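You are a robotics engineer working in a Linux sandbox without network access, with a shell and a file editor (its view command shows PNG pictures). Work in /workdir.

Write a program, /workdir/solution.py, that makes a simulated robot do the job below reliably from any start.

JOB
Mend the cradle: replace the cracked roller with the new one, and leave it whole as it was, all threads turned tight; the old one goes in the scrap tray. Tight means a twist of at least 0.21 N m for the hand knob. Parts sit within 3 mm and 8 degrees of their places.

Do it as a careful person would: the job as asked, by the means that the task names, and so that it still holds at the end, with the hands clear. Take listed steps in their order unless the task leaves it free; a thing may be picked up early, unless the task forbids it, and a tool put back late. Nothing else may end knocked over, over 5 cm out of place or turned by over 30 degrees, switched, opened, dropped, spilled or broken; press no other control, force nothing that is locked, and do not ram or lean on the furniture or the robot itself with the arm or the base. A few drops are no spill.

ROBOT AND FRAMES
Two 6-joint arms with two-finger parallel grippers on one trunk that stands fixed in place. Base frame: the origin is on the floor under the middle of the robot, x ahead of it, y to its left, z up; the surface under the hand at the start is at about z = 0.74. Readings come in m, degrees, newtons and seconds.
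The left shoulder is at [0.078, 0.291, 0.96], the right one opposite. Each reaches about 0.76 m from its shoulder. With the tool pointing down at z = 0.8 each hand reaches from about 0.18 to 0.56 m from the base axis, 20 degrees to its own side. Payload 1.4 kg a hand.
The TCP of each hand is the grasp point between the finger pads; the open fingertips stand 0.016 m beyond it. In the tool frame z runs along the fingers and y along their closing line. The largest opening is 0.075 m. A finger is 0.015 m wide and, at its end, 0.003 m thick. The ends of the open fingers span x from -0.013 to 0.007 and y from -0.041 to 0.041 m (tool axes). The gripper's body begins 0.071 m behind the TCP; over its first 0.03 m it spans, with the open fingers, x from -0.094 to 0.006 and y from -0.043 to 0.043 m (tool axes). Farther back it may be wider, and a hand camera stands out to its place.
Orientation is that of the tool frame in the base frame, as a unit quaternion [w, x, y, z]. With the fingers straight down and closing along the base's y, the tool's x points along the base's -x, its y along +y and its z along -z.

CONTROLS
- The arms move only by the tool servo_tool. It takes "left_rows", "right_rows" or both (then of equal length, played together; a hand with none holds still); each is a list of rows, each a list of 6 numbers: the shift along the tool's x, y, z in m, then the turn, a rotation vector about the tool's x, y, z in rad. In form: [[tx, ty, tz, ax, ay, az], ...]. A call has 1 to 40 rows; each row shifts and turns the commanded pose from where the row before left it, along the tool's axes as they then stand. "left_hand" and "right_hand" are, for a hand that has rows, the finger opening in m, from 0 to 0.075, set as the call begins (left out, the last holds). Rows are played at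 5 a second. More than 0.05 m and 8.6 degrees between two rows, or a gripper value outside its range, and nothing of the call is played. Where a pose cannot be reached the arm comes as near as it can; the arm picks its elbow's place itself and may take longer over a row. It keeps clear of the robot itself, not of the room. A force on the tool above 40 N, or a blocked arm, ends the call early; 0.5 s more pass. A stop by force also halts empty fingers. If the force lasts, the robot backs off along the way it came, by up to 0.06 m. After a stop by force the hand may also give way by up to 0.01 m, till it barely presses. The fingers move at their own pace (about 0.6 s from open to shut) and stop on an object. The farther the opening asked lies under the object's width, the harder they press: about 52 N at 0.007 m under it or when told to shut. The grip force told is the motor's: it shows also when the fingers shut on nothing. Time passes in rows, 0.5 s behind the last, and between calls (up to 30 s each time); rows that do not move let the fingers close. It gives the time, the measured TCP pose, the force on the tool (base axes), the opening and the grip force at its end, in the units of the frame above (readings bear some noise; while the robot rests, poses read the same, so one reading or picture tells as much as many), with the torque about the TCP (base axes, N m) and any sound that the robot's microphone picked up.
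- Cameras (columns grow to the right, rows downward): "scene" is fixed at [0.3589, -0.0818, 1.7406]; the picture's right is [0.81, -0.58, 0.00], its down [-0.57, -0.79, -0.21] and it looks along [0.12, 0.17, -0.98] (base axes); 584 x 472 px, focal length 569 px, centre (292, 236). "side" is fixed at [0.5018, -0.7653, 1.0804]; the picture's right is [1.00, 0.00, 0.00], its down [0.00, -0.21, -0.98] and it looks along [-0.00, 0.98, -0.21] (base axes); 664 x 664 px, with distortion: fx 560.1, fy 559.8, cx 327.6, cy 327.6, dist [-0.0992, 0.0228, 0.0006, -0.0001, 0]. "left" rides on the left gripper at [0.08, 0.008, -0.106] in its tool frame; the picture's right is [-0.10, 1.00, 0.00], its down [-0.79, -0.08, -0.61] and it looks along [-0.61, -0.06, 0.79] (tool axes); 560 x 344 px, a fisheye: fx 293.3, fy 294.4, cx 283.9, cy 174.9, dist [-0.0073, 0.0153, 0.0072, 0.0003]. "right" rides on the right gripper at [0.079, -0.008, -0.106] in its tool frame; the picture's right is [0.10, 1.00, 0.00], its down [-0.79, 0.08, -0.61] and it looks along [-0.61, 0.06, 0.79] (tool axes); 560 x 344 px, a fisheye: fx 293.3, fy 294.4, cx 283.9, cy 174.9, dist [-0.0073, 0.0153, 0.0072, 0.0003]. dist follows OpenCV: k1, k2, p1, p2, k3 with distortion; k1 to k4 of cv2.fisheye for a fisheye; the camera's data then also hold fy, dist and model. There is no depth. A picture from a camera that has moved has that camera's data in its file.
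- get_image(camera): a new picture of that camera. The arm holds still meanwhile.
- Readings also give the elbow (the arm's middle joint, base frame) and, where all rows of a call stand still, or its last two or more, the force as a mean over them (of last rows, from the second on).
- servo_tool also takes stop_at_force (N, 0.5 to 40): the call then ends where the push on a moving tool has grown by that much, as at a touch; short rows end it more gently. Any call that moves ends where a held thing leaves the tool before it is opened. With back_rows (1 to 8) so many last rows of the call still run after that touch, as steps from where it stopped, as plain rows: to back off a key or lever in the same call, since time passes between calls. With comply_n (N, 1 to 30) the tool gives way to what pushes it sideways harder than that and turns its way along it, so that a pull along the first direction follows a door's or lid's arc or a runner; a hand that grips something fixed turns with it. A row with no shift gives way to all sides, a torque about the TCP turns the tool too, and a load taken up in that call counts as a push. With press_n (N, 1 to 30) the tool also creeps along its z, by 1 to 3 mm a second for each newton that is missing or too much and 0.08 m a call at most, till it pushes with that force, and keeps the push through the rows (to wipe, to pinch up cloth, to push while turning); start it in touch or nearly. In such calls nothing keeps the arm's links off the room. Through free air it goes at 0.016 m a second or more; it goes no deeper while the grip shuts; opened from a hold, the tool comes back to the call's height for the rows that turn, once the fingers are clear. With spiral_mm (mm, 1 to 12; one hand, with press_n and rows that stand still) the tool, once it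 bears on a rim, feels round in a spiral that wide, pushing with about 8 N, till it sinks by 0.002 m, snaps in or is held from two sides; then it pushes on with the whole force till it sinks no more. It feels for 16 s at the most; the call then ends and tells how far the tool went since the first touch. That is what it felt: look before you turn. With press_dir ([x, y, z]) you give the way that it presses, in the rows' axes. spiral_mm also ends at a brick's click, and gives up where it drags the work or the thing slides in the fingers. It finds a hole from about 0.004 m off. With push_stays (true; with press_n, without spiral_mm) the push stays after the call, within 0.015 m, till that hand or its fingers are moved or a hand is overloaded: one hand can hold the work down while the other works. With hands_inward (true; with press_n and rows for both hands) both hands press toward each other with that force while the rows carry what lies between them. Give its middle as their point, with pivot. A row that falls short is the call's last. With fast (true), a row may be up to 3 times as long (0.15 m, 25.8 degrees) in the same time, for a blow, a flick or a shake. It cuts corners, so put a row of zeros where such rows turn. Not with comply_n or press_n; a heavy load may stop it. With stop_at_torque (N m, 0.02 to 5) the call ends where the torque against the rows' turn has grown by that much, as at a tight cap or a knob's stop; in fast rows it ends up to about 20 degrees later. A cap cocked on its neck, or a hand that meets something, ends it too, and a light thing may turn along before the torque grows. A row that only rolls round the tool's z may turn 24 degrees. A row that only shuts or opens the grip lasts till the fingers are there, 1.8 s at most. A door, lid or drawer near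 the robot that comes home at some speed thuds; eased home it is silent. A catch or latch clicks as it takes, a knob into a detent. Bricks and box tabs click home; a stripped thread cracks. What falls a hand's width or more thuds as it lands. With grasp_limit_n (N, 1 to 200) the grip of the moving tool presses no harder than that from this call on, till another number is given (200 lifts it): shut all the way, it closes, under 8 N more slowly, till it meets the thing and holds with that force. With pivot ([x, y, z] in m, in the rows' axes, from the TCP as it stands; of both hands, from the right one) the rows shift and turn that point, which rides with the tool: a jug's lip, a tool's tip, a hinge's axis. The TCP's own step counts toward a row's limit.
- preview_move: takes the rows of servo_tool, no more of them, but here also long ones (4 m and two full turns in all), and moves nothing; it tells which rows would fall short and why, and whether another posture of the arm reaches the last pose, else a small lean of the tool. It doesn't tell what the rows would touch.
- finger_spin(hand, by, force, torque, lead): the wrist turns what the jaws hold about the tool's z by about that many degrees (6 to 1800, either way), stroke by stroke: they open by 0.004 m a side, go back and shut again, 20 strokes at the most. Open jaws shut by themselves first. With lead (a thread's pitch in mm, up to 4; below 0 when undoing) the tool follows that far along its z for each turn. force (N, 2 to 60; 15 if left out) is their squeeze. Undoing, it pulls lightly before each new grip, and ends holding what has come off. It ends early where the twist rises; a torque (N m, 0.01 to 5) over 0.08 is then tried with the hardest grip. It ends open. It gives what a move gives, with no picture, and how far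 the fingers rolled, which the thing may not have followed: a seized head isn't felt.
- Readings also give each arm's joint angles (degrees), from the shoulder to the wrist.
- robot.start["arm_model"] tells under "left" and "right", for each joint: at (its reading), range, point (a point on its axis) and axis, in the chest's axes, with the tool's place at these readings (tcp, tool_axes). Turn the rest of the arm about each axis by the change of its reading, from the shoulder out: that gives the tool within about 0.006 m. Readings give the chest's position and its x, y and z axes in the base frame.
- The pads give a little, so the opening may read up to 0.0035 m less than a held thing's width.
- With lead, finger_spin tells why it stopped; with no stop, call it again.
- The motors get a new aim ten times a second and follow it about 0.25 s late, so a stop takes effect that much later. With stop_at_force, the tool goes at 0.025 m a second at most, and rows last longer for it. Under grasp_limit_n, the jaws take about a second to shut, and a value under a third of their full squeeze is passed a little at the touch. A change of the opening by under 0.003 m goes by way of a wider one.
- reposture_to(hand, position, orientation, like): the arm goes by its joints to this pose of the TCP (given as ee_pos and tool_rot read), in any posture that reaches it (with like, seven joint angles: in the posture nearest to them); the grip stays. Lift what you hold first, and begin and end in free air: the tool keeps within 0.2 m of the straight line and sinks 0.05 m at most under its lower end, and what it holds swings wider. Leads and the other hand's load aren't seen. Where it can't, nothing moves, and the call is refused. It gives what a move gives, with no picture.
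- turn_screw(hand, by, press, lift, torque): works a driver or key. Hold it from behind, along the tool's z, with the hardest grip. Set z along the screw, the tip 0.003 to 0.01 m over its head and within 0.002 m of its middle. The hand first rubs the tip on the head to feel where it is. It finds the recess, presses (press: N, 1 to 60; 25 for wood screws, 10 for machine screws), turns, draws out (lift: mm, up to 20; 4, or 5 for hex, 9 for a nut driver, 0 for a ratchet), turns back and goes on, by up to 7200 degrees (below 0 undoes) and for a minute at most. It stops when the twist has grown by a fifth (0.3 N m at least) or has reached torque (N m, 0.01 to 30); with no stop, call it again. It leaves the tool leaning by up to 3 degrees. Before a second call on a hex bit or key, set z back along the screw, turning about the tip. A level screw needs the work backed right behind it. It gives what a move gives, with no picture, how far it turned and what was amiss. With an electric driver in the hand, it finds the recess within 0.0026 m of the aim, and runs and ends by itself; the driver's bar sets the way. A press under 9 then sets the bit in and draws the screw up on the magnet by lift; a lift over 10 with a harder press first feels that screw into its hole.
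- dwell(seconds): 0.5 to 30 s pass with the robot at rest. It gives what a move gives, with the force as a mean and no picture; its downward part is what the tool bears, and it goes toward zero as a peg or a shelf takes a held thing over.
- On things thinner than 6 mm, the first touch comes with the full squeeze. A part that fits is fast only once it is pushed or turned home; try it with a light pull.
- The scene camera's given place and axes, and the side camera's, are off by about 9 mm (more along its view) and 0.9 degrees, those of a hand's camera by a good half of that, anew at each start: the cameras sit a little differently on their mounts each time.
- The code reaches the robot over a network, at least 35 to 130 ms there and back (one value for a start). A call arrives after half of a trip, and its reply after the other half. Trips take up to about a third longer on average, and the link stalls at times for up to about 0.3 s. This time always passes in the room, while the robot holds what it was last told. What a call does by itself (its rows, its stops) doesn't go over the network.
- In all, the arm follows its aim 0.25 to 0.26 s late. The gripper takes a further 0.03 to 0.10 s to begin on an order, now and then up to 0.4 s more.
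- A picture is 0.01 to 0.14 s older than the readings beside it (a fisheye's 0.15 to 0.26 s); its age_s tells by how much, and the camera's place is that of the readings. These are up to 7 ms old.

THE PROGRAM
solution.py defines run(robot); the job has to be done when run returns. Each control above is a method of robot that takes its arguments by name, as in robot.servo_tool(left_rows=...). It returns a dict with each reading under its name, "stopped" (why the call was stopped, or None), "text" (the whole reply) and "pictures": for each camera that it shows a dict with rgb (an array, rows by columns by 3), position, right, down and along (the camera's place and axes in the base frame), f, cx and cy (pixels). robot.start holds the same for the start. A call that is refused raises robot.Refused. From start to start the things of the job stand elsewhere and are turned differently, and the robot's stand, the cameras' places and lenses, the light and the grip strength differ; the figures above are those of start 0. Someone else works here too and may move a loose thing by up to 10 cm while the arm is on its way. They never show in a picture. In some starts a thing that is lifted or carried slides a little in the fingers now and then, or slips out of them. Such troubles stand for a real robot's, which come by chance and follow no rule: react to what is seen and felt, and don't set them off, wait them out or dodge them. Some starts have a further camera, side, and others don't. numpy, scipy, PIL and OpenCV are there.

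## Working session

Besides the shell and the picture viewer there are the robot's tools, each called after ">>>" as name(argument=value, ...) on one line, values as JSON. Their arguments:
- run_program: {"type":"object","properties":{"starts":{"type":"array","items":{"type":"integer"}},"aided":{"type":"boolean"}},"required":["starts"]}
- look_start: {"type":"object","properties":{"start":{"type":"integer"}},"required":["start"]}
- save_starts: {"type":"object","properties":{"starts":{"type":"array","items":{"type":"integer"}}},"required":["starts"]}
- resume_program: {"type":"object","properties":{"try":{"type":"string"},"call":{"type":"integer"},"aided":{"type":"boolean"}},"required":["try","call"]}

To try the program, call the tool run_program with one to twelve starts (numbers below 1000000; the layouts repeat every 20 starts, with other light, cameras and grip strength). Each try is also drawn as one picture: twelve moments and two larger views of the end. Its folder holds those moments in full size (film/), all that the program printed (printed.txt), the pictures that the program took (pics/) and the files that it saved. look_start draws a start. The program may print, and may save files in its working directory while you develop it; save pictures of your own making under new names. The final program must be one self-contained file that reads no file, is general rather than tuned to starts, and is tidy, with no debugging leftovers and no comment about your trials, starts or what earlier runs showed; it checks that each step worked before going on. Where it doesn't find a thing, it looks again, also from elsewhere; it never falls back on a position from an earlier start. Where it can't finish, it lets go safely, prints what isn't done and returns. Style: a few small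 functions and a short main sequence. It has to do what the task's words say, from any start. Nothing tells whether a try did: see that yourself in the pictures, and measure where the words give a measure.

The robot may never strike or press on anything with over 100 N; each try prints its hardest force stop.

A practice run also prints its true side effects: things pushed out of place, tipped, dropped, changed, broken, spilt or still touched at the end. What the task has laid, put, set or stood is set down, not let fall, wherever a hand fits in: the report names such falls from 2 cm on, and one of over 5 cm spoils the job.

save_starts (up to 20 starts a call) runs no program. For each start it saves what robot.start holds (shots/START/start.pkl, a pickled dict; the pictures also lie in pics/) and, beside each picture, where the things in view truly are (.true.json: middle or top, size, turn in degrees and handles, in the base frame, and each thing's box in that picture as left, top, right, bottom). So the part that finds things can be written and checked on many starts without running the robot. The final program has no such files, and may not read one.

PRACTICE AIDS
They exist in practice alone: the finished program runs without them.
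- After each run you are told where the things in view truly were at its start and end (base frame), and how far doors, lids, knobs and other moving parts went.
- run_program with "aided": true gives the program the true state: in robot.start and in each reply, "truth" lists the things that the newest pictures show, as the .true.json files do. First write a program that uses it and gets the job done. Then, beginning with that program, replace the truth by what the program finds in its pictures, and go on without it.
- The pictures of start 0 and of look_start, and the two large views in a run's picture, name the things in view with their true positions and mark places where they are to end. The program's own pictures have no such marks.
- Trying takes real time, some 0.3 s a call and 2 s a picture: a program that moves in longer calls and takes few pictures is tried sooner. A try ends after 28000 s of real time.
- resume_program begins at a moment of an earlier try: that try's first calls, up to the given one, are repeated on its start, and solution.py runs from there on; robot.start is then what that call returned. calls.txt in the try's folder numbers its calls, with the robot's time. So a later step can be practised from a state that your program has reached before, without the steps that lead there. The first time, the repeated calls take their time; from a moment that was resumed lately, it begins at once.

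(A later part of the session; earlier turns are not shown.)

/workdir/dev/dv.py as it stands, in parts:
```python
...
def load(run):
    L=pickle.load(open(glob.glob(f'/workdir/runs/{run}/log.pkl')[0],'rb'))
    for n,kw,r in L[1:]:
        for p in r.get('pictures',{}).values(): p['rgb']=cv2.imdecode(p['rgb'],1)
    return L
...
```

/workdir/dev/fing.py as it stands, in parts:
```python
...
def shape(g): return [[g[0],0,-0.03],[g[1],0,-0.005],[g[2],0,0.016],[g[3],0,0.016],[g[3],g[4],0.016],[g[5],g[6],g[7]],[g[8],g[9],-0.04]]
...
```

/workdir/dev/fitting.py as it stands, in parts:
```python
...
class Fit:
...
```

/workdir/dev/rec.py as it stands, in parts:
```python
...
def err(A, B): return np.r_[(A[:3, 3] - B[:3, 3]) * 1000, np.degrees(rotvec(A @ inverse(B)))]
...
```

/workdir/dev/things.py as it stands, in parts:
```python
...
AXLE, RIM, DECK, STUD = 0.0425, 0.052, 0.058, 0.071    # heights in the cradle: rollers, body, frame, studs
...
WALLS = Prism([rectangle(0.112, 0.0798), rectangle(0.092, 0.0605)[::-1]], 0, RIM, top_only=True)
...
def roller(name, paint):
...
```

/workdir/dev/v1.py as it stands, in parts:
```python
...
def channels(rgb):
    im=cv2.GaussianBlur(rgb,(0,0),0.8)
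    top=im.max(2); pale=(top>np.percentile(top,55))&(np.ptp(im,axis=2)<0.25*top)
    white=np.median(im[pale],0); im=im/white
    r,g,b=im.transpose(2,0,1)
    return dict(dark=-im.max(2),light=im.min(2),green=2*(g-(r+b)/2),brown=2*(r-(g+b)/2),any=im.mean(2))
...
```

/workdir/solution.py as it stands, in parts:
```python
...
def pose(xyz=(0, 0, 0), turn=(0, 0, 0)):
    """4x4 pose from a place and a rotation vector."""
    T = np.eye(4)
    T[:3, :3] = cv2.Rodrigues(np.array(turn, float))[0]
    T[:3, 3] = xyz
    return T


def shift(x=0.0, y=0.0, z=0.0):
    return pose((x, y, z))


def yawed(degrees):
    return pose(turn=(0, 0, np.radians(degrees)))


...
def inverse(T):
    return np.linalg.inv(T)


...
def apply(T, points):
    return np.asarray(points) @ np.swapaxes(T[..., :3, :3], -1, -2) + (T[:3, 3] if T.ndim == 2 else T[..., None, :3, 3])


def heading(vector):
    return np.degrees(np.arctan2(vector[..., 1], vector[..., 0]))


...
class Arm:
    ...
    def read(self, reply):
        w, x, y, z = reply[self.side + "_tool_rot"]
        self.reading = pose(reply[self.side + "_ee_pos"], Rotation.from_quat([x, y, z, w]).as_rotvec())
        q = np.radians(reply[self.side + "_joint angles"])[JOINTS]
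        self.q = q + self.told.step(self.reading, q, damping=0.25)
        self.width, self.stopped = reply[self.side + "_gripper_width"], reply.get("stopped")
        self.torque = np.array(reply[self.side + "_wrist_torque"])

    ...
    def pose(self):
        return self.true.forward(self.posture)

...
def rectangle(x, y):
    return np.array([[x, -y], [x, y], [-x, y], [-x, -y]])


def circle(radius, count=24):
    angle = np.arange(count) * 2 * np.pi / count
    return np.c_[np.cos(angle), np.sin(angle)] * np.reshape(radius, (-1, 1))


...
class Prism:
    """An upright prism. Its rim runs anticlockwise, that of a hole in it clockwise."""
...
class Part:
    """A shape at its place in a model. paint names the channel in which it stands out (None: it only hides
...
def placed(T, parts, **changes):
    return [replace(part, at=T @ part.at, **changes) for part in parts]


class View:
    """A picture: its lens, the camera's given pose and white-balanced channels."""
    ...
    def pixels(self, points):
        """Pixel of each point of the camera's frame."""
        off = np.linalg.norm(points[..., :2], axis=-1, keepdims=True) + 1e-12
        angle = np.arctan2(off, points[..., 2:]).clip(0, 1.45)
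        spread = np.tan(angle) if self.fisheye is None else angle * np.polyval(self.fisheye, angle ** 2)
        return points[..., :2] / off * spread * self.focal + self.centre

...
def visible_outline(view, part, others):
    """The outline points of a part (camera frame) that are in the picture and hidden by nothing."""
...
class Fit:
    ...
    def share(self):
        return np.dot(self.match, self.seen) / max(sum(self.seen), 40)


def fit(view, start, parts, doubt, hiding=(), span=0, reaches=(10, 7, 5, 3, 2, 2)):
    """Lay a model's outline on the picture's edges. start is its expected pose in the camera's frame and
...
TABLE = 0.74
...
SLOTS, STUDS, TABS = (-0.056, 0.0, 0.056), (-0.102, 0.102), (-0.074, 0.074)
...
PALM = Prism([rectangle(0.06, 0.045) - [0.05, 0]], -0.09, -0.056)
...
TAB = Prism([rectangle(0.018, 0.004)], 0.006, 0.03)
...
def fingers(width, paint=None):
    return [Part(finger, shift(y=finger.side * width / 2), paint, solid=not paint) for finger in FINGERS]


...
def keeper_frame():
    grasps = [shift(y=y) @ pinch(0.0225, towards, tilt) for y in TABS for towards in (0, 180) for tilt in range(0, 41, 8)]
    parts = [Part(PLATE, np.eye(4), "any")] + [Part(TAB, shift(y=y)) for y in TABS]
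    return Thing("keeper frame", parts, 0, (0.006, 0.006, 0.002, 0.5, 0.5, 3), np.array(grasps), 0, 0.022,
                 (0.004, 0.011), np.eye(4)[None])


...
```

View /workdir/v/a.png

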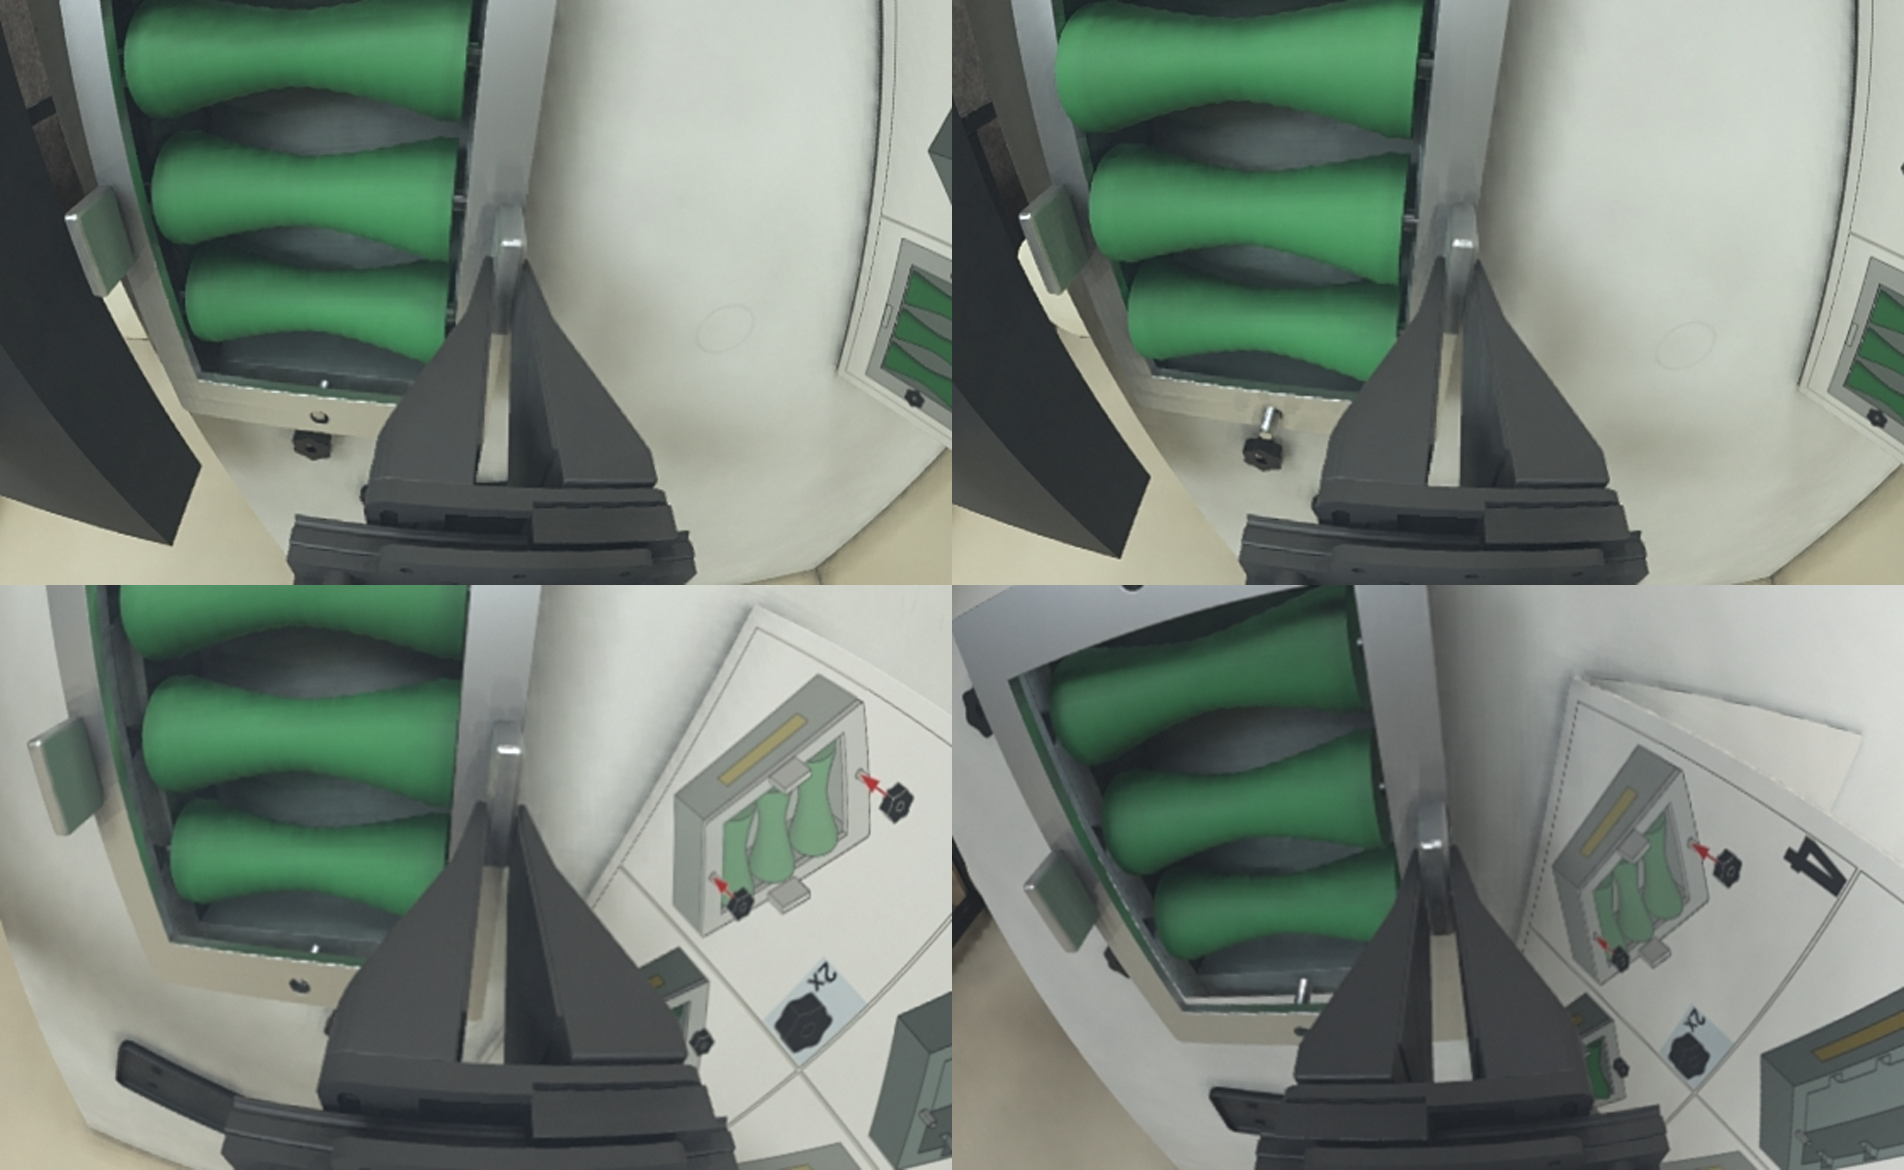

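```bash
cd /workdir/dev; cat > ih.py <<'EOF'
# offline in-hand study helpers
import sys,os,time
exec(open('/workdir/solution.py').read())
def grid(ims,cols,name='/workdir/v/a.png'):
    ims=list(ims); H=max(i.shape[0] for i in ims); W=max(i.shape[1] for i in ims)
    ims=[np.pad(i,((0,H-i.shape[0]),(0,W-i.shape[1]),(0,0))) for i in ims]
    while len(ims)%cols: ims.append(ims[0]*0)
    cv2.imwrite(name,np.vstack([np.hstack(ims[i:i+cols]) for i in range(0,len(ims),cols)]))
def draw(view,rgb,parts,hiding=(),sc=1.5,im=None,col=(0,0,255)):
    if im is None: im=cv2.resize(rgb[...,::-1],None,fx=sc,fy=sc,interpolation=cv2.INTER_CUBIC)
    for p in parts:
        if not p.paint: continue
        P,_=visible_outline(view,p,list(parts)+list(hiding))
        for u in view.pixels(P): cv2.circle(im,tuple(((u+.5)*sc*16-8).astype(int)),12,col,-1,cv2.LINE_AA,4)
    return im
def cases(runs,pred):
    for run in runs:
        L=pickle.load(open(f'/workdir/runs/{run}/log.pkl','rb')); K=pickle.load(open(f'/workdir/runs/{run}/looks.pkl','rb'))
        for d in K:
            if pred(d):
                p=dict(list(L[d['n']][2]['pictures'].values())[0]); p['rgb']=cv2.imdecode(p['rgb'],1); d['run']=run; d['pic']=p
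                d['hand']=placed(d['mount'],fingers(d['width'])+[Part(PALM,np.eye(4))]); d['camera']=d['tool']@inverse(d['mount'])
                yield d
def truth_in_cradle(d,name,mine,cradle):
    names={"new roller":"roller"}; c=[t for t in d['truth'] if t['name']=='roller cradle']
    ts=[t for t in d['truth'] if t['name']==names.get(name,name)]
    if not c or not ts: return None,None
    c=c[0]; yaw=c['yaw']+180*round((heading(cradle[:,0])-c['yaw'])/180); C=shift(*c['centre'][:2],TABLE)@yawed(yaw)
    loc=[apply(inverse(C),t['centre']) for t in ts]; i=np.argmin([np.linalg.norm(l-mine) for l in loc])
    return loc[i],ts[i]
RUNS=['012_start10','012_start6','012_start4','012_start16']
EOF
cat > f1.py <<'EOF'
exec(open('/workdir/dev/ih.py').read())
TOP=Prism([rectangle(0.114, 0.08), rectangle(0.0858, 0.0613)[::-1]], 0, 0.006,top_only=True)
OUT=Prism([rectangle(0.114, 0.08)], 0, 0.006,top_only=True)
TABF=Prism([rectangle(0.018, 0.012)+[0,0.018]], -0.004, 0.004,spacing=.002)
HOLE=Prism([circle(0.0053,12)[::-1]],0,0.006,top_only=True)
X90=pose(turn=(np.pi/2,0,0))
V={'old':(keeper_frame().parts,(0.003, 0.0007, 0.003, 1, 3, 1)),
'top':([Part(TOP,np.eye(4),'any')]+[Part(TAB, shift(y=y)) for y in TABS],(0.003, 0.0007, 0.003, 2, 3, 1)),
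'top+tab':([Part(TOP,np.eye(4),'any')]+[Part(TABF, shift(y=y)@X90,'any') for y in TABS]+[Part(HOLE,shift(x),'any',solid=False) for x in STUDS],(0.003, 0.0007, 0.003, 2, 3, 1))}
ims=[];E={k:[] for k in V}
for d in cases(RUNS,lambda d:d['load'] and d['load'][0][0]=='keeper frame' and d['thing']):
    view=View(d['pic']); cradle=dict(d['after'])['cradle']; s=f"{d['run'][9:]} {d['n']}"
    for k,(parts,doubt) in V.items():
        at=d['load'][0][1]
        for rep in range(2):
            f=fit(view,d['mount'],placed(at,parts),doubt,d['hand']); at=inverse(d['mount'])@f.pose@at
        P=inverse(cradle)@d['tool']@at; mine=apply(P,[0,0,.015]); t,tt=truth_in_cradle(d,'keeper frame',mine,cradle)
        if t is None: continue
        e=(mine-t)*1000; E[k].append(e); s+=' | %.2f %s t%.1f'%(f.share(),e.round(1),np.degrees(np.arccos(P[2,2])))
    print(s,tt and tt['tilt'])
    if d['n'] in(225,234,221,232,247,332): ims.append(draw(view,d['pic']['rgb'],placed(f.pose,f.parts),d['hand']))
for k in V: print(k,np.mean(E[k],0),np.std(E[k],0))
grid(ims,2)
EOF
python f1.py
```

```text
10 222 | 0.67 [-0.7  0.8  5.7] t2.6 | 0.95 [ 0.4  0.8 -0.1] t3.3 | 0.89 [ 0.7  0.8 -0.1] t3.4 3
10 225 | 0.59 [-0.1  1.3  5.9] t0.3 | 0.92 [0.5 0.7 0.6] t0.3 | 0.88 [1.2 0.7 0.9] t0.5 0
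10 234 | 0.53 [ 0.5 -2.   7. ] t0.9 | 0.84 [ 1.8 -2.7  2. ] t0.6 | 0.80 [ 1.9 -2.7  2. ] t0.5 0
10 237 | 0.83 [-4.8 -0.1  0.2] t1.4 | 0.95 [ 0.6 -0.1 -0.7] t0.9 | 0.89 [ 1.5 -0.2 -0.4] t1.1 1
10 248 | 0.54 [-0.2 -2.1  6.2] t1.1 | 0.85 [ 0.6 -2.6  1. ] t0.8 | 0.79 [ 1.4 -2.7  1.2] t0.7 1
10 251 | 0.72 [ 2.6 -0.4  7.3] t0.5 | 1.00 [ 2.  -0.5  1.7] t0.2 | 0.92 [ 2.4 -0.5  1.8] t0.3 0
10 261 | 0.70 [ 2.3 -0.8  7. ] t1.8 | 0.98 [ 1.2 -0.8  1.2] t1.3 | 0.91 [ 1.6 -0.8  1.3] t1.4 1
10 264 | 0.71 [ 2.2 -0.5  6. ] t1.0 | 1.00 [ 1.5 -0.6  0.4] t0.5 | 0.93 [ 1.5 -0.5  0.4] t0.6 0
10 269 | 0.70 [ 2.  -1.9  7.9] t1.2 | 0.98 [ 1.1 -1.9  2.3] t0.9 | 0.93 [ 1.4 -1.9  2.3] t0.8 1
10 272 | 0.63 [2.1 1.  6.3] t1.2 | 0.99 [0.7 0.8 0.3] t0.7 | 0.91 [1.  0.8 0.4] t0.9 0
10 282 | 0.62 [1.  0.2 5.9] t1.6 | 0.95 [ 1.2 -0.   0.7] t1.7 | 0.86 [ 1.  -0.2  0.4] t1.5 1
10 286 | 0.63 [-0.1 -0.1  5.5] t0.2 | 0.96 [ 0.2 -0.4  0.1] t0.4 | 0.89 [ 0.9 -0.5  0.3] t0.6 0
10 298 | 0.53 [ 0.9 -2.   6.6] t1.1 | 0.88 [ 0.9 -2.7  1.3] t0.7 | 0.84 [ 0.5 -2.8  0.9] t1.0 1
10 329 | 0.74 [-2.3  1.1  2.3] t0.8 | 1.00 [-1.1  0.9 -0.6] t1.8 | 0.89 [-1.   0.9 -0.6] t1.8 2
10 332 | 0.77 [-1.2  1.3  0.9] t2.1 | 0.98 [-0.3  0.7 -1. ] t1.4 | 0.87 [-0.3  0.7 -1. ] t1.4 1
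10 342 | 0.70 [-1.1  1.1  0.6] t3.4 | 0.90 [-0.4  0.4 -0.9] t0.4 | 0.82 [-0.4  0.4 -0.9] t0.4 0
6 219 | 0.85 [-5.5 -1.4  2.5] t2.8 | 0.69 [-5.6 -1.3 -3.3] t2.9 | 0.64 [-0.8 -1.5 -2.5] t5.2 3
6 221 | 0.71 [-5.5 -2.   0.2] t0.1 | 0.94 [ 1.  -2.   0.7] t0.3 | 0.87 [ 0.2 -2.   0.2] t0.2 1
6 232 | 0.83 [-7.  -0.2  0.7] t1.0 | 0.95 [-0.4 -0.2  1.1] t1.1 | 0.86 [-1.4 -0.2  0.7] t1.1 1
6 238 | 0.82 [-6.4  0.5  0.8] t1.2 | 0.91 [0.5 0.5 1.2] t1.4 | 0.83 [-0.4  0.5  0.8] t1.1 2
6 250 | 0.76 [-6.8  0.3  1. ] t1.0 | 0.93 [0.1 0.2 1.4] t1.0 | 0.85 [-1.   0.3  1. ] t1.3 1
6 253 | 0.57 [-8.8  0.3  3.5] t3.5 | 0.95 [-0.2  0.4  0.3] t1.7 | 0.84 [-1.   0.4 -0.1] t1.4 2
6 261 | 0.73 [-7.4 -1.4  1. ] t1.1 | 0.90 [ 0.7 -1.4  0.8] t0.3 | 0.86 [ 0.8 -1.5  0.7] t0.3 0
6 264 | 0.77 [-8.5 -1.9 -1. ] t0.9 | 0.91 [ 0.2 -1.8  0.5] t0.2 | 0.85 [ 1.  -1.9  0.8] t0.2 0
6 275 | 0.73 [-7.8 -0.1 -0.6] t0.8 | 0.93 [ 0.1 -0.1  0.1] t1.1 | 0.87 [-1.1 -0.1 -0.3] t0.9 1
6 278 | 0.57 [-4.5 -2.4  5.3] t1.1 | 0.90 [-0.2 -2.9  1.4] t1.6 | 0.83 [-1.5 -2.9  1. ] t1.3 2
6 288 | 0.71 [-6.8 -1.7 -1. ] t0.6 | 0.92 [ 0.7 -1.6  0.8] t0.8 | 0.85 [ 1.5 -1.6  0.9] t0.8 1
6 291 | 0.65 [-8.3 -0.6 -0.6] t1.5 | 0.92 [ 0.4 -0.6  0.3] t2.0 | 0.86 [ 1.3 -0.7  0.6] t2.1 2
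6 302 | 0.68 [-7.5 -1.9  0.5] t0.6 | 0.92 [ 1.  -2.1  1.3] t0.5 | 0.85 [ 2.1 -2.3  1.8] t0.5 0
6 324 | 0.81 [-5.8  2.7  2.2] t1.7 | 0.70 [-5.   2.4 -3.7] t1.8 | 0.62 [-1.6  2.1 -2.4] t3.0 2
6 329 | 0.81 [-7.5 -0.5  1.1] t0.6 | 0.87 [-0.7 -0.4  1. ] t0.6 | 0.82 [-1.4 -0.4  0.8] t0.5 1
6 339 | 0.71 [-7.1 -0.7  0.8] t1.1 | 0.87 [-0.4 -0.7  1.2] t1.3 | 0.81 [-1.2 -0.6  0.9] t1.2 2
6 344 | 0.74 [-7.7  0.3  0. ] t0.7 | 0.92 [-0.6  0.4  0.6] t0.9 | 0.83 [-1.5  0.4  0.4] t0.7 1
6 355 | 0.81 [-7.3  0.5  0.4] t0.7 | 0.88 [-0.2  0.4  0.8] t0.8 | 0.84 [-1.2  0.5  0.3] t0.9 1
6 359 | 0.75 [-6.9 -0.3  0.4] t1.1 | 0.86 [-0.1 -0.3  0.7] t1.3 | 0.82 [-1.2 -0.2  0.3] t1.1 1
6 369 | 0.70 [-7.2 -0.2  0.1] t1.1 | 0.86 [-0.1 -0.1  0.6] t1.4 | 0.81 [-1.  -0.   0.3] t1.2 2
6 375 | 0.78 [-6.5 -0.2  0.9] t0.9 | 0.86 [-0.9 -0.2  0.7] t1.0 | 0.80 [-1.4 -0.2  0.4] t0.8 1
6 387 | 0.84 [-6.8 -0.8 -0.2] t0.5 | 0.87 [ 0.7 -0.7  1. ] t0.9 | 0.82 [-0.6 -0.6  0.6] t1.1 1
6 390 | 0.78 [-6.2 -0.8  0.5] t0.6 | 0.88 [ 0.4 -0.8  0.6] t0.7 | 0.81 [-0.3 -0.7  0.6] t0.7 1
6 400 | 0.81 [-7.3 -0.2  0.2] t0.8 | 0.89 [ 0.1 -0.2  1. ] t1.2 | 0.83 [-0.9 -0.1  0.8] t1.3 1
6 404 | 0.78 [-7.1 -0.5  0.6] t0.8 | 0.87 [-0.1 -0.5  0.9] t1.0 | 0.80 [-1.  -0.3  0.8] t1.0 2
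6 416 | 0.83 [-6.8 -0.6 -0.4] t0.7 | 0.88 [ 0.8 -0.4  0.7] t0.7 | 0.85 [-0.1 -0.3  0.5] t1.0 0
4 242 | 0.97 [1.8 0.1 0.4] t0.9 | 0.97 [ 1.8  0.2 -0.2] t1.2 | 0.87 [ 1.8  0.1 -0.2] t1.1 1
4 247 | 0.97 [-0.1 -1.   0.3] t1.1 | 0.98 [-0.1 -1.  -0.3] t0.8 | 0.88 [-0.1 -1.  -0.4] t0.7 1
4 254 | 0.64 [-0.2 -1.2  1. ] t1.9 | 0.91 [-0.6 -1.1 -1.2] t1.0 | 0.80 [-0.6 -1.2 -1.3] t1.0 1
old [-3.91 -0.42  2.27] [3.81 1.1  2.75]
top [ 0.09 -0.52  0.43] [1.36 1.11 1.12]
top+tab [ 0.06 -0.55  0.37] [1.2  1.12 0.95]
```

View /workdir/v/a.png

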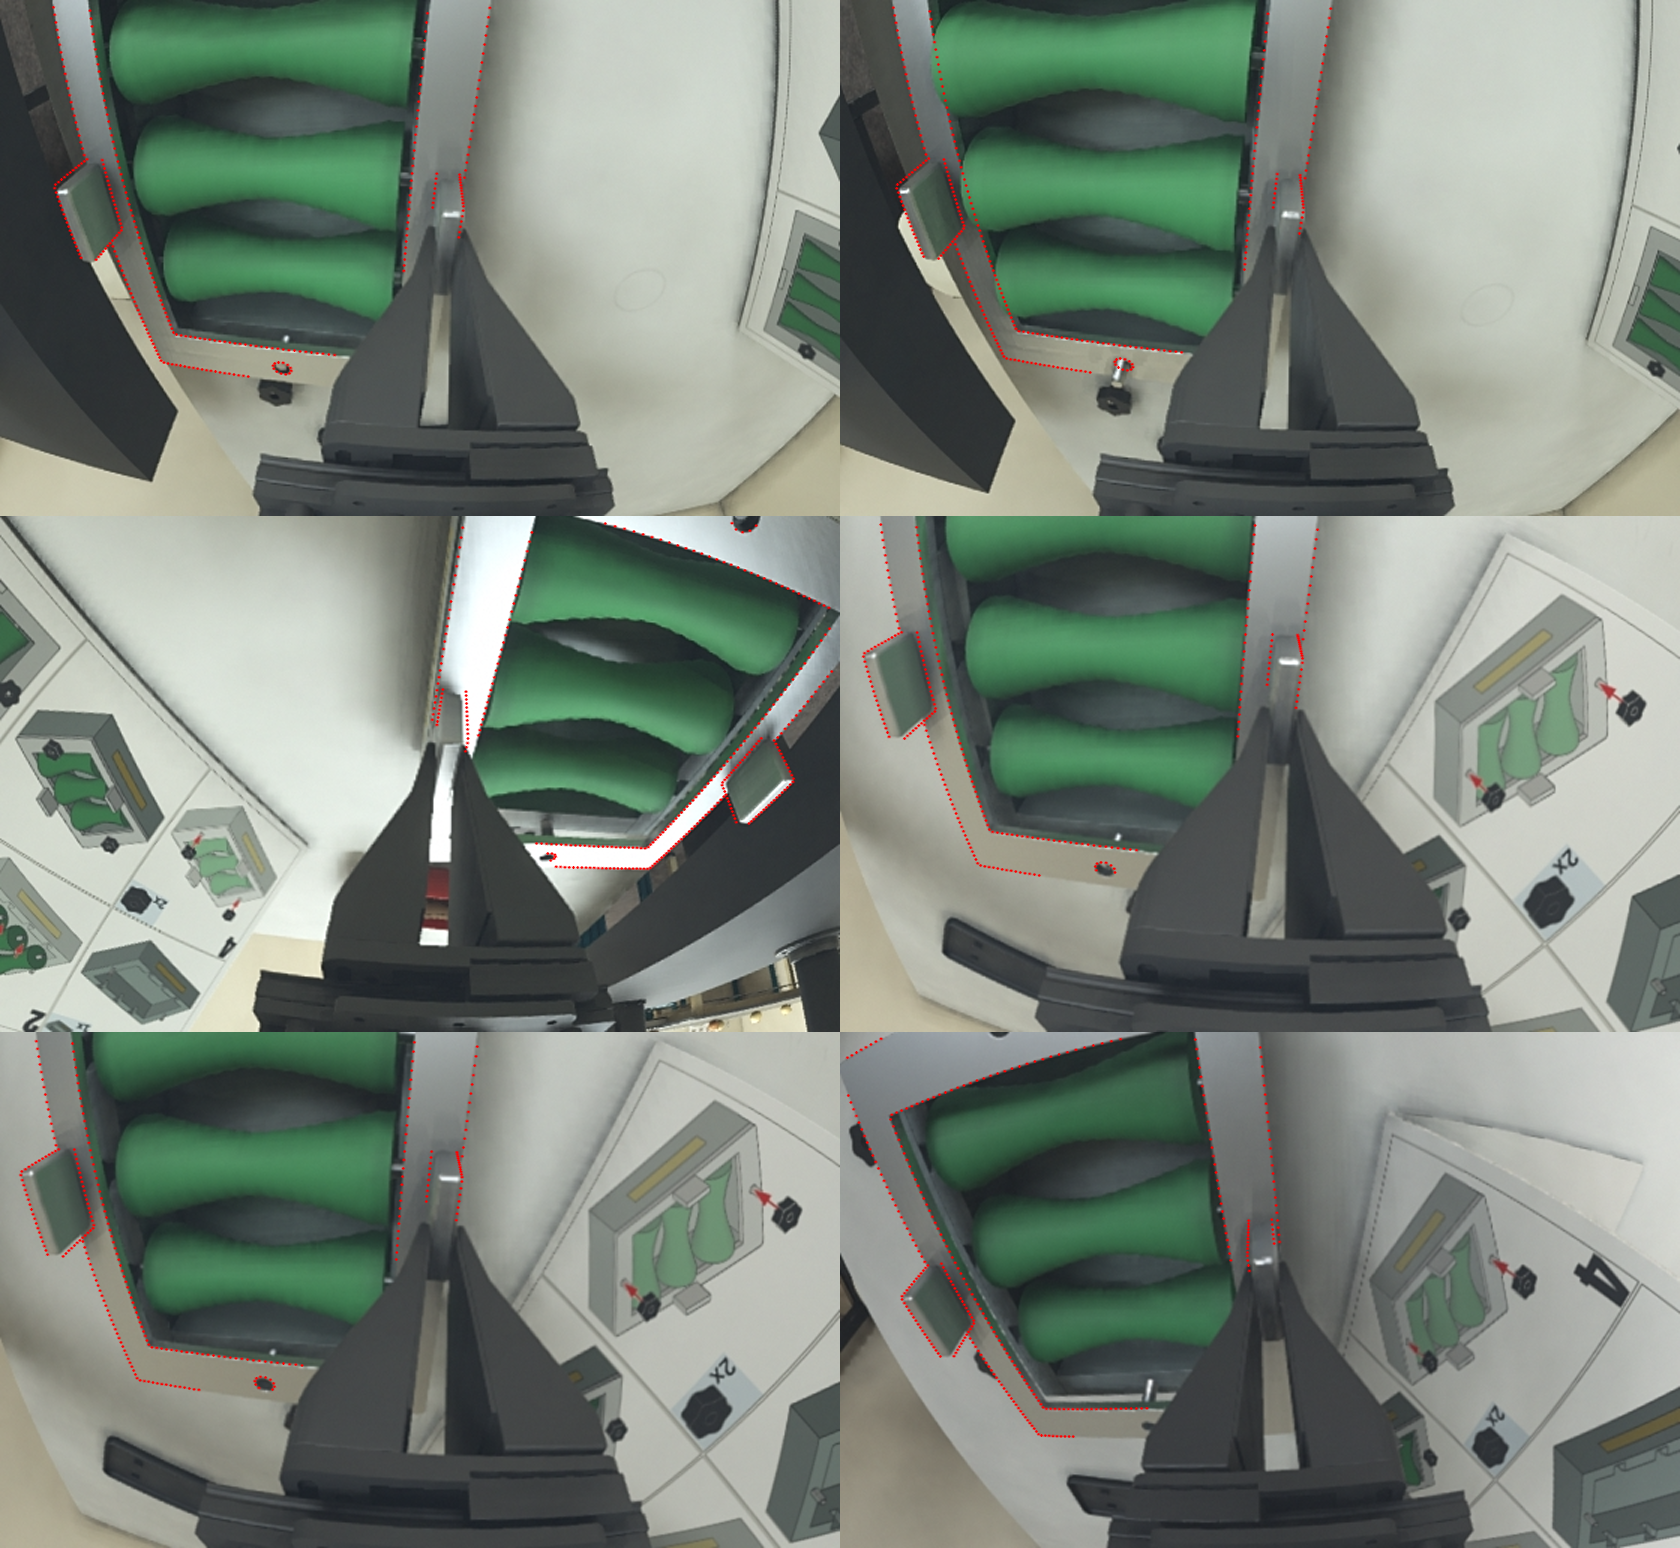

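```bash
cd /workdir/dev; cat > r1.py <<'EOF'
exec(open('/workdir/dev/ih.py').read())
PALM = Prism([rectangle(0.06, 0.045) - [0.054, 0]], -0.09, -0.057)
ims=[];E=[]
SL=[pose((x,0,0),(0,np.radians(p),0)) for p in (0,-8,8,-16,16,-26,26) for x in (0,-.009,.009)]
last={}
for d in cases(RUNS,lambda d:d['load'] and 'roller' in d['load'][0][0]):
    view=View(d['pic']); cradle=dict(d['after'])['cradle']; s=f"{d['run'][9:]} {d['n']} {d['load'][0][0][:3]}"
    name=d['load'][0][0]; parts=roller(name,'green' if name[0]=='n' else 'brown').parts
    r,g,b=np.moveaxis(view.rgb,-1,0); view.channels['brown']=2*np.minimum(r-g,g-b)
    at=d['load'][0][1]; t0=time.time()
    hid=d['hand']+([Part(WALLS,inverse(d['camera'])@cradle)] if d['thing']=='cradle' else [])
    F=[fit(view,d['mount']@S,placed(at,parts),(0.004, 0.0007, 0.004, 1, 5, 1),hid) for S in SL]
    f=max(F,key=Fit.share); at2=inverse(d['mount'])@f.pose@at
    P=inverse(cradle)@d['tool']@at2; mine=P[:3,3]; t,tt=truth_in_cradle(d,name,mine,cradle)
    s+=' sh0 %.2f best %.2f n %d slide %s'%(F[0].share(),f.share(),sum(f.seen),err(inverse(d['mount'])@f.pose,np.eye(4)).round(1)[[0,2,4]])
    if t is not None and d['thing']=='cradle': s+=' err %s pitch %.1f'%(((mine-t)*1000).round(1),np.degrees(np.arcsin(P[2,1]))); s+=' z %.1f'%((mine[2]-AXLE)*1000)
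    print(s,'%.1fs'%(time.time()-t0))
    im=draw(view,d['pic']['rgb'],placed(f.pose,f.parts),hid,sc=1); im=draw(view,None,placed(d['mount'],[Part(PALM,np.eye(4),'any')]),sc=1,im=im,col=(255,255,0))
    if F[0].share()<.8: ims.append(cv2.putText(im[:,130:430].copy(),s[:7],(3,14),0,.5,(0,0,255),1))
grid(ims[:18],6)
EOF
python r1.py
```

```text
10 165 cra sh0 0.83 best 0.83 n 54 slide [ 2.4 -1.   0.9] 0.2s
10 167 cra sh0 0.91 best 0.91 n 53 slide [0.1 0.3 0.2] 0.2s
10 185 new sh0 0.94 best 0.96 n 52 slide [ 1.5 -1.3 -1.1] 0.2s
10 187 new sh0 0.96 best 0.96 n 50 slide [ 0.1 -0.2  0.3] err [-0.2  0.1  2. ] pitch 1.0 z 33.5 0.2s
10 190 new sh0 0.85 best 0.93 n 59 slide [-1.2 -2.3 13.4] err [-0.4  0.6  1.3] pitch 13.0 z 16.8 0.2s
10 198 new sh0 0.95 best 1.00 n 40 slide [0.6 0.6 6.6] err [-0.   0.6  1.8] pitch 6.3 z 8.3 0.2s
10 201 new sh0 0.78 best 1.00 n 43 slide [-0.8  4.7  5.9] err [-0.4  1.3  1.6] pitch 6.5 z 13.1 0.2s
10 207 new sh0 0.82 best 0.82 n 34 slide [ 2.2  2.3 -0.4] err [-0.6  3.5  2.7] pitch 0.6 z 2.2 0.2s
6 169 cra sh0 0.55 best 0.59 n 49 slide [ 2.3 -4.8 -2.6] 0.2s
6 171 cra sh0 0.65 best 0.67 n 48 slide [-0.   0.9  0.7] 0.2s
6 185 new sh0 0.93 best 0.95 n 56 slide [-0.2 -0.1  0. ] 0.2s
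6 187 new sh0 0.91 best 0.93 n 55 slide [0.  0.1 0.3] err [-0.4  2.   1.1] pitch 2.2 z 33.6 0.2s
6 192 new sh0 0.72 best 0.93 n 61 slide [-0.6  0.4 14.4] err [-0.4  0.1  1.2] pitch 14.7 z 18.7 0.2s
6 202 new sh0 0.85 best 0.85 n 36 slide [2.6 4.4 2.7] err [-0.5  1.   1.8] pitch 1.8 z 2.3 0.2s
4 191 cra sh0 0.58 best 0.60 n 48 slide [ 1.2 -4.2 -2.3] 0.2s
4 193 cra sh0 0.83 best 0.83 n 46 slide [-0.1  0.4  0.3] 0.2s
4 209 new sh0 0.82 best 0.84 n 80 slide [ 1.  -1.3  0.2] 0.2s
4 211 new sh0 0.75 best 0.78 n 89 slide [-0.2  0.4  6.6] err [-0.1  1.7  1.5] pitch 10.1 z 25.0 0.2s
4 216 new sh0 0.49 best 0.90 n 52 slide [ 0.5  1.6 15.2] err [-0.3  1.1  1.2] pitch 14.7 z 18.7 0.2s
4 228 new sh0 0.71 best 0.72 n 65 slide [ 6.4 -0.8  0.8] err [-0.5  7.6  3.2] pitch 0.8 z 2.7 0.2s
16 159 cra sh0 0.85 best 0.87 n 47 slide [ 0.9 -4.4 -1.7] 0.2s
16 161 cra sh0 0.91 best 0.91 n 47 slide [-0.2  1.   0.4] 0.2s
16 175 new sh0 0.89 best 0.93 n 56 slide [-0.6  0.6 -0.5] 0.2s
16 177 new sh0 0.95 best 0.95 n 56 slide [ 0.2 -0.5  0.9] err [-0.8  0.6  1.2] pitch 2.6 z 31.7 0.2s
16 180 new sh0 0.72 best 0.93 n 45 slide [ 0.4  1.6 13.9] err [-1.2  1.   1.1] pitch 14.6 z 18.6 0.2s
16 191 new sh0 0.02 best 0.80 n 37 slide [9.  1.2 1.3] err [-1.   8.9  3.3] pitch 0.7 z 2.8 0.2s
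16 194 new sh0 0.72 best 0.97 n 39 slide [5.9 6.7 2. ] err [-0.4  3.   1.1] pitch 2.0 z 8.6 0.2s
16 201 new sh0 0.04 best 0.75 n 37 slide [11.8  3.2  1.4] err [-0.7  8.7  2.5] pitch 0.6 z 3.0 0.2s
16 204 new sh0 0.02 best 0.77 n 39 slide [11.   5.8  1. ] err [-0.2  5.6  1.9] pitch 0.8 z 7.4 0.2s
16 210 new sh0 0.07 best 0.80 n 36 slide [12.5  4.2  1.2] err [-0.5  7.3  2.8] pitch 0.6 z 2.3 0.2s
16 213 new sh0 0.07 best 0.80 n 40 slide [11.9  4.5  1. ] err [-0.7  5.8  2.2] pitch 0.7 z 7.7 0.2s
16 220 new sh0 0.04 best 0.80 n 36 slide [12.2  4.   2.1] err [-0.9  6.7  2.6] pitch 0.9 z 2.1 0.2s
16 223 new sh0 0.06 best 0.93 n 39 slide [9.9 7.4 1.2] err [-1.   2.6  1.2] pitch 1.1 z 6.7 0.2s
16 229 new sh0 0.07 best 0.78 n 35 slide [11.6  4.5  2.3] err [-0.5  6.5  2.3] pitch 0.7 z 1.8 0.2s
16 232 new sh0 0.06 best 0.90 n 36 slide [9.9 7.9 2.8] err [-0.9  2.5  1.2] pitch 2.2 z 4.7 0.2s
16 243 new sh0 0.04 best 0.78 n 35 slide [14.   5.8  1.9] err [-0.5  5.9  2.2] pitch 0.8 z 1.7 0.2s
16 262 new sh0 0.84 best 0.84 n 49 slide [-1.2 -3.3 -0.7] 0.2s
16 264 new sh0 0.95 best 0.95 n 56 slide [ 0.2 -0.1  0.5] err [-1.2  1.4  1.3] pitch 1.7 z 35.8 0.2s
16 267 new sh0 0.98 best 1.00 n 43 slide [0.2 0.7 1.2] err [-0.7  0.9  1. ] pitch 1.2 z 17.5 0.2s
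16 273 new sh0 0.85 best 0.85 n 35 slide [0.4 1.2 1.8] err [-0.8  1.2  1.6] pitch 1.4 z 2.1 0.2s
16 276 new sh0 1.00 best 1.00 n 43 slide [-0.5  2.   2.2] err [-0.6  0.6  1.8] pitch 2.3 z 15.3 0.2s
16 284 new sh0 0.88 best 0.88 n 35 slide [0.6 1.3 2.1] err [-0.6  0.6  1.3] pitch 2.0 z 2.8 0.2s
16 287 new sh0 1.00 best 1.00 n 41 slide [-0.3  2.1  2.4] err [-0.5  1.1  1.9] pitch 2.5 z 14.4 0.2s
16 295 new sh0 0.88 best 0.88 n 35 slide [0.3 1.5 2.1] err [-0.9  0.3  0.9] pitch 1.7 z 2.4 0.2s
16 299 new sh0 0.98 best 1.00 n 45 slide [-0.3  1.9  2.3] err [-0.5  0.7  1.2] pitch 2.3 z 17.7 0.2s
16 304 new sh0 0.88 best 0.88 n 35 slide [0.1 1.4 2. ] err [-1.1  0.9  1.8] pitch 1.7 z 2.3 0.2s
16 307 new sh0 1.00 best 1.00 n 43 slide [-0.4  1.8  2.4] err [-1.3  0.7  1.5] pitch 2.6 z 16.0 0.2s
16 314 new sh0 0.88 best 0.88 n 35 slide [0.4 1.3 2. ] err [-0.5  1.3  1.5] pitch 1.5 z 2.0 0.2s
```

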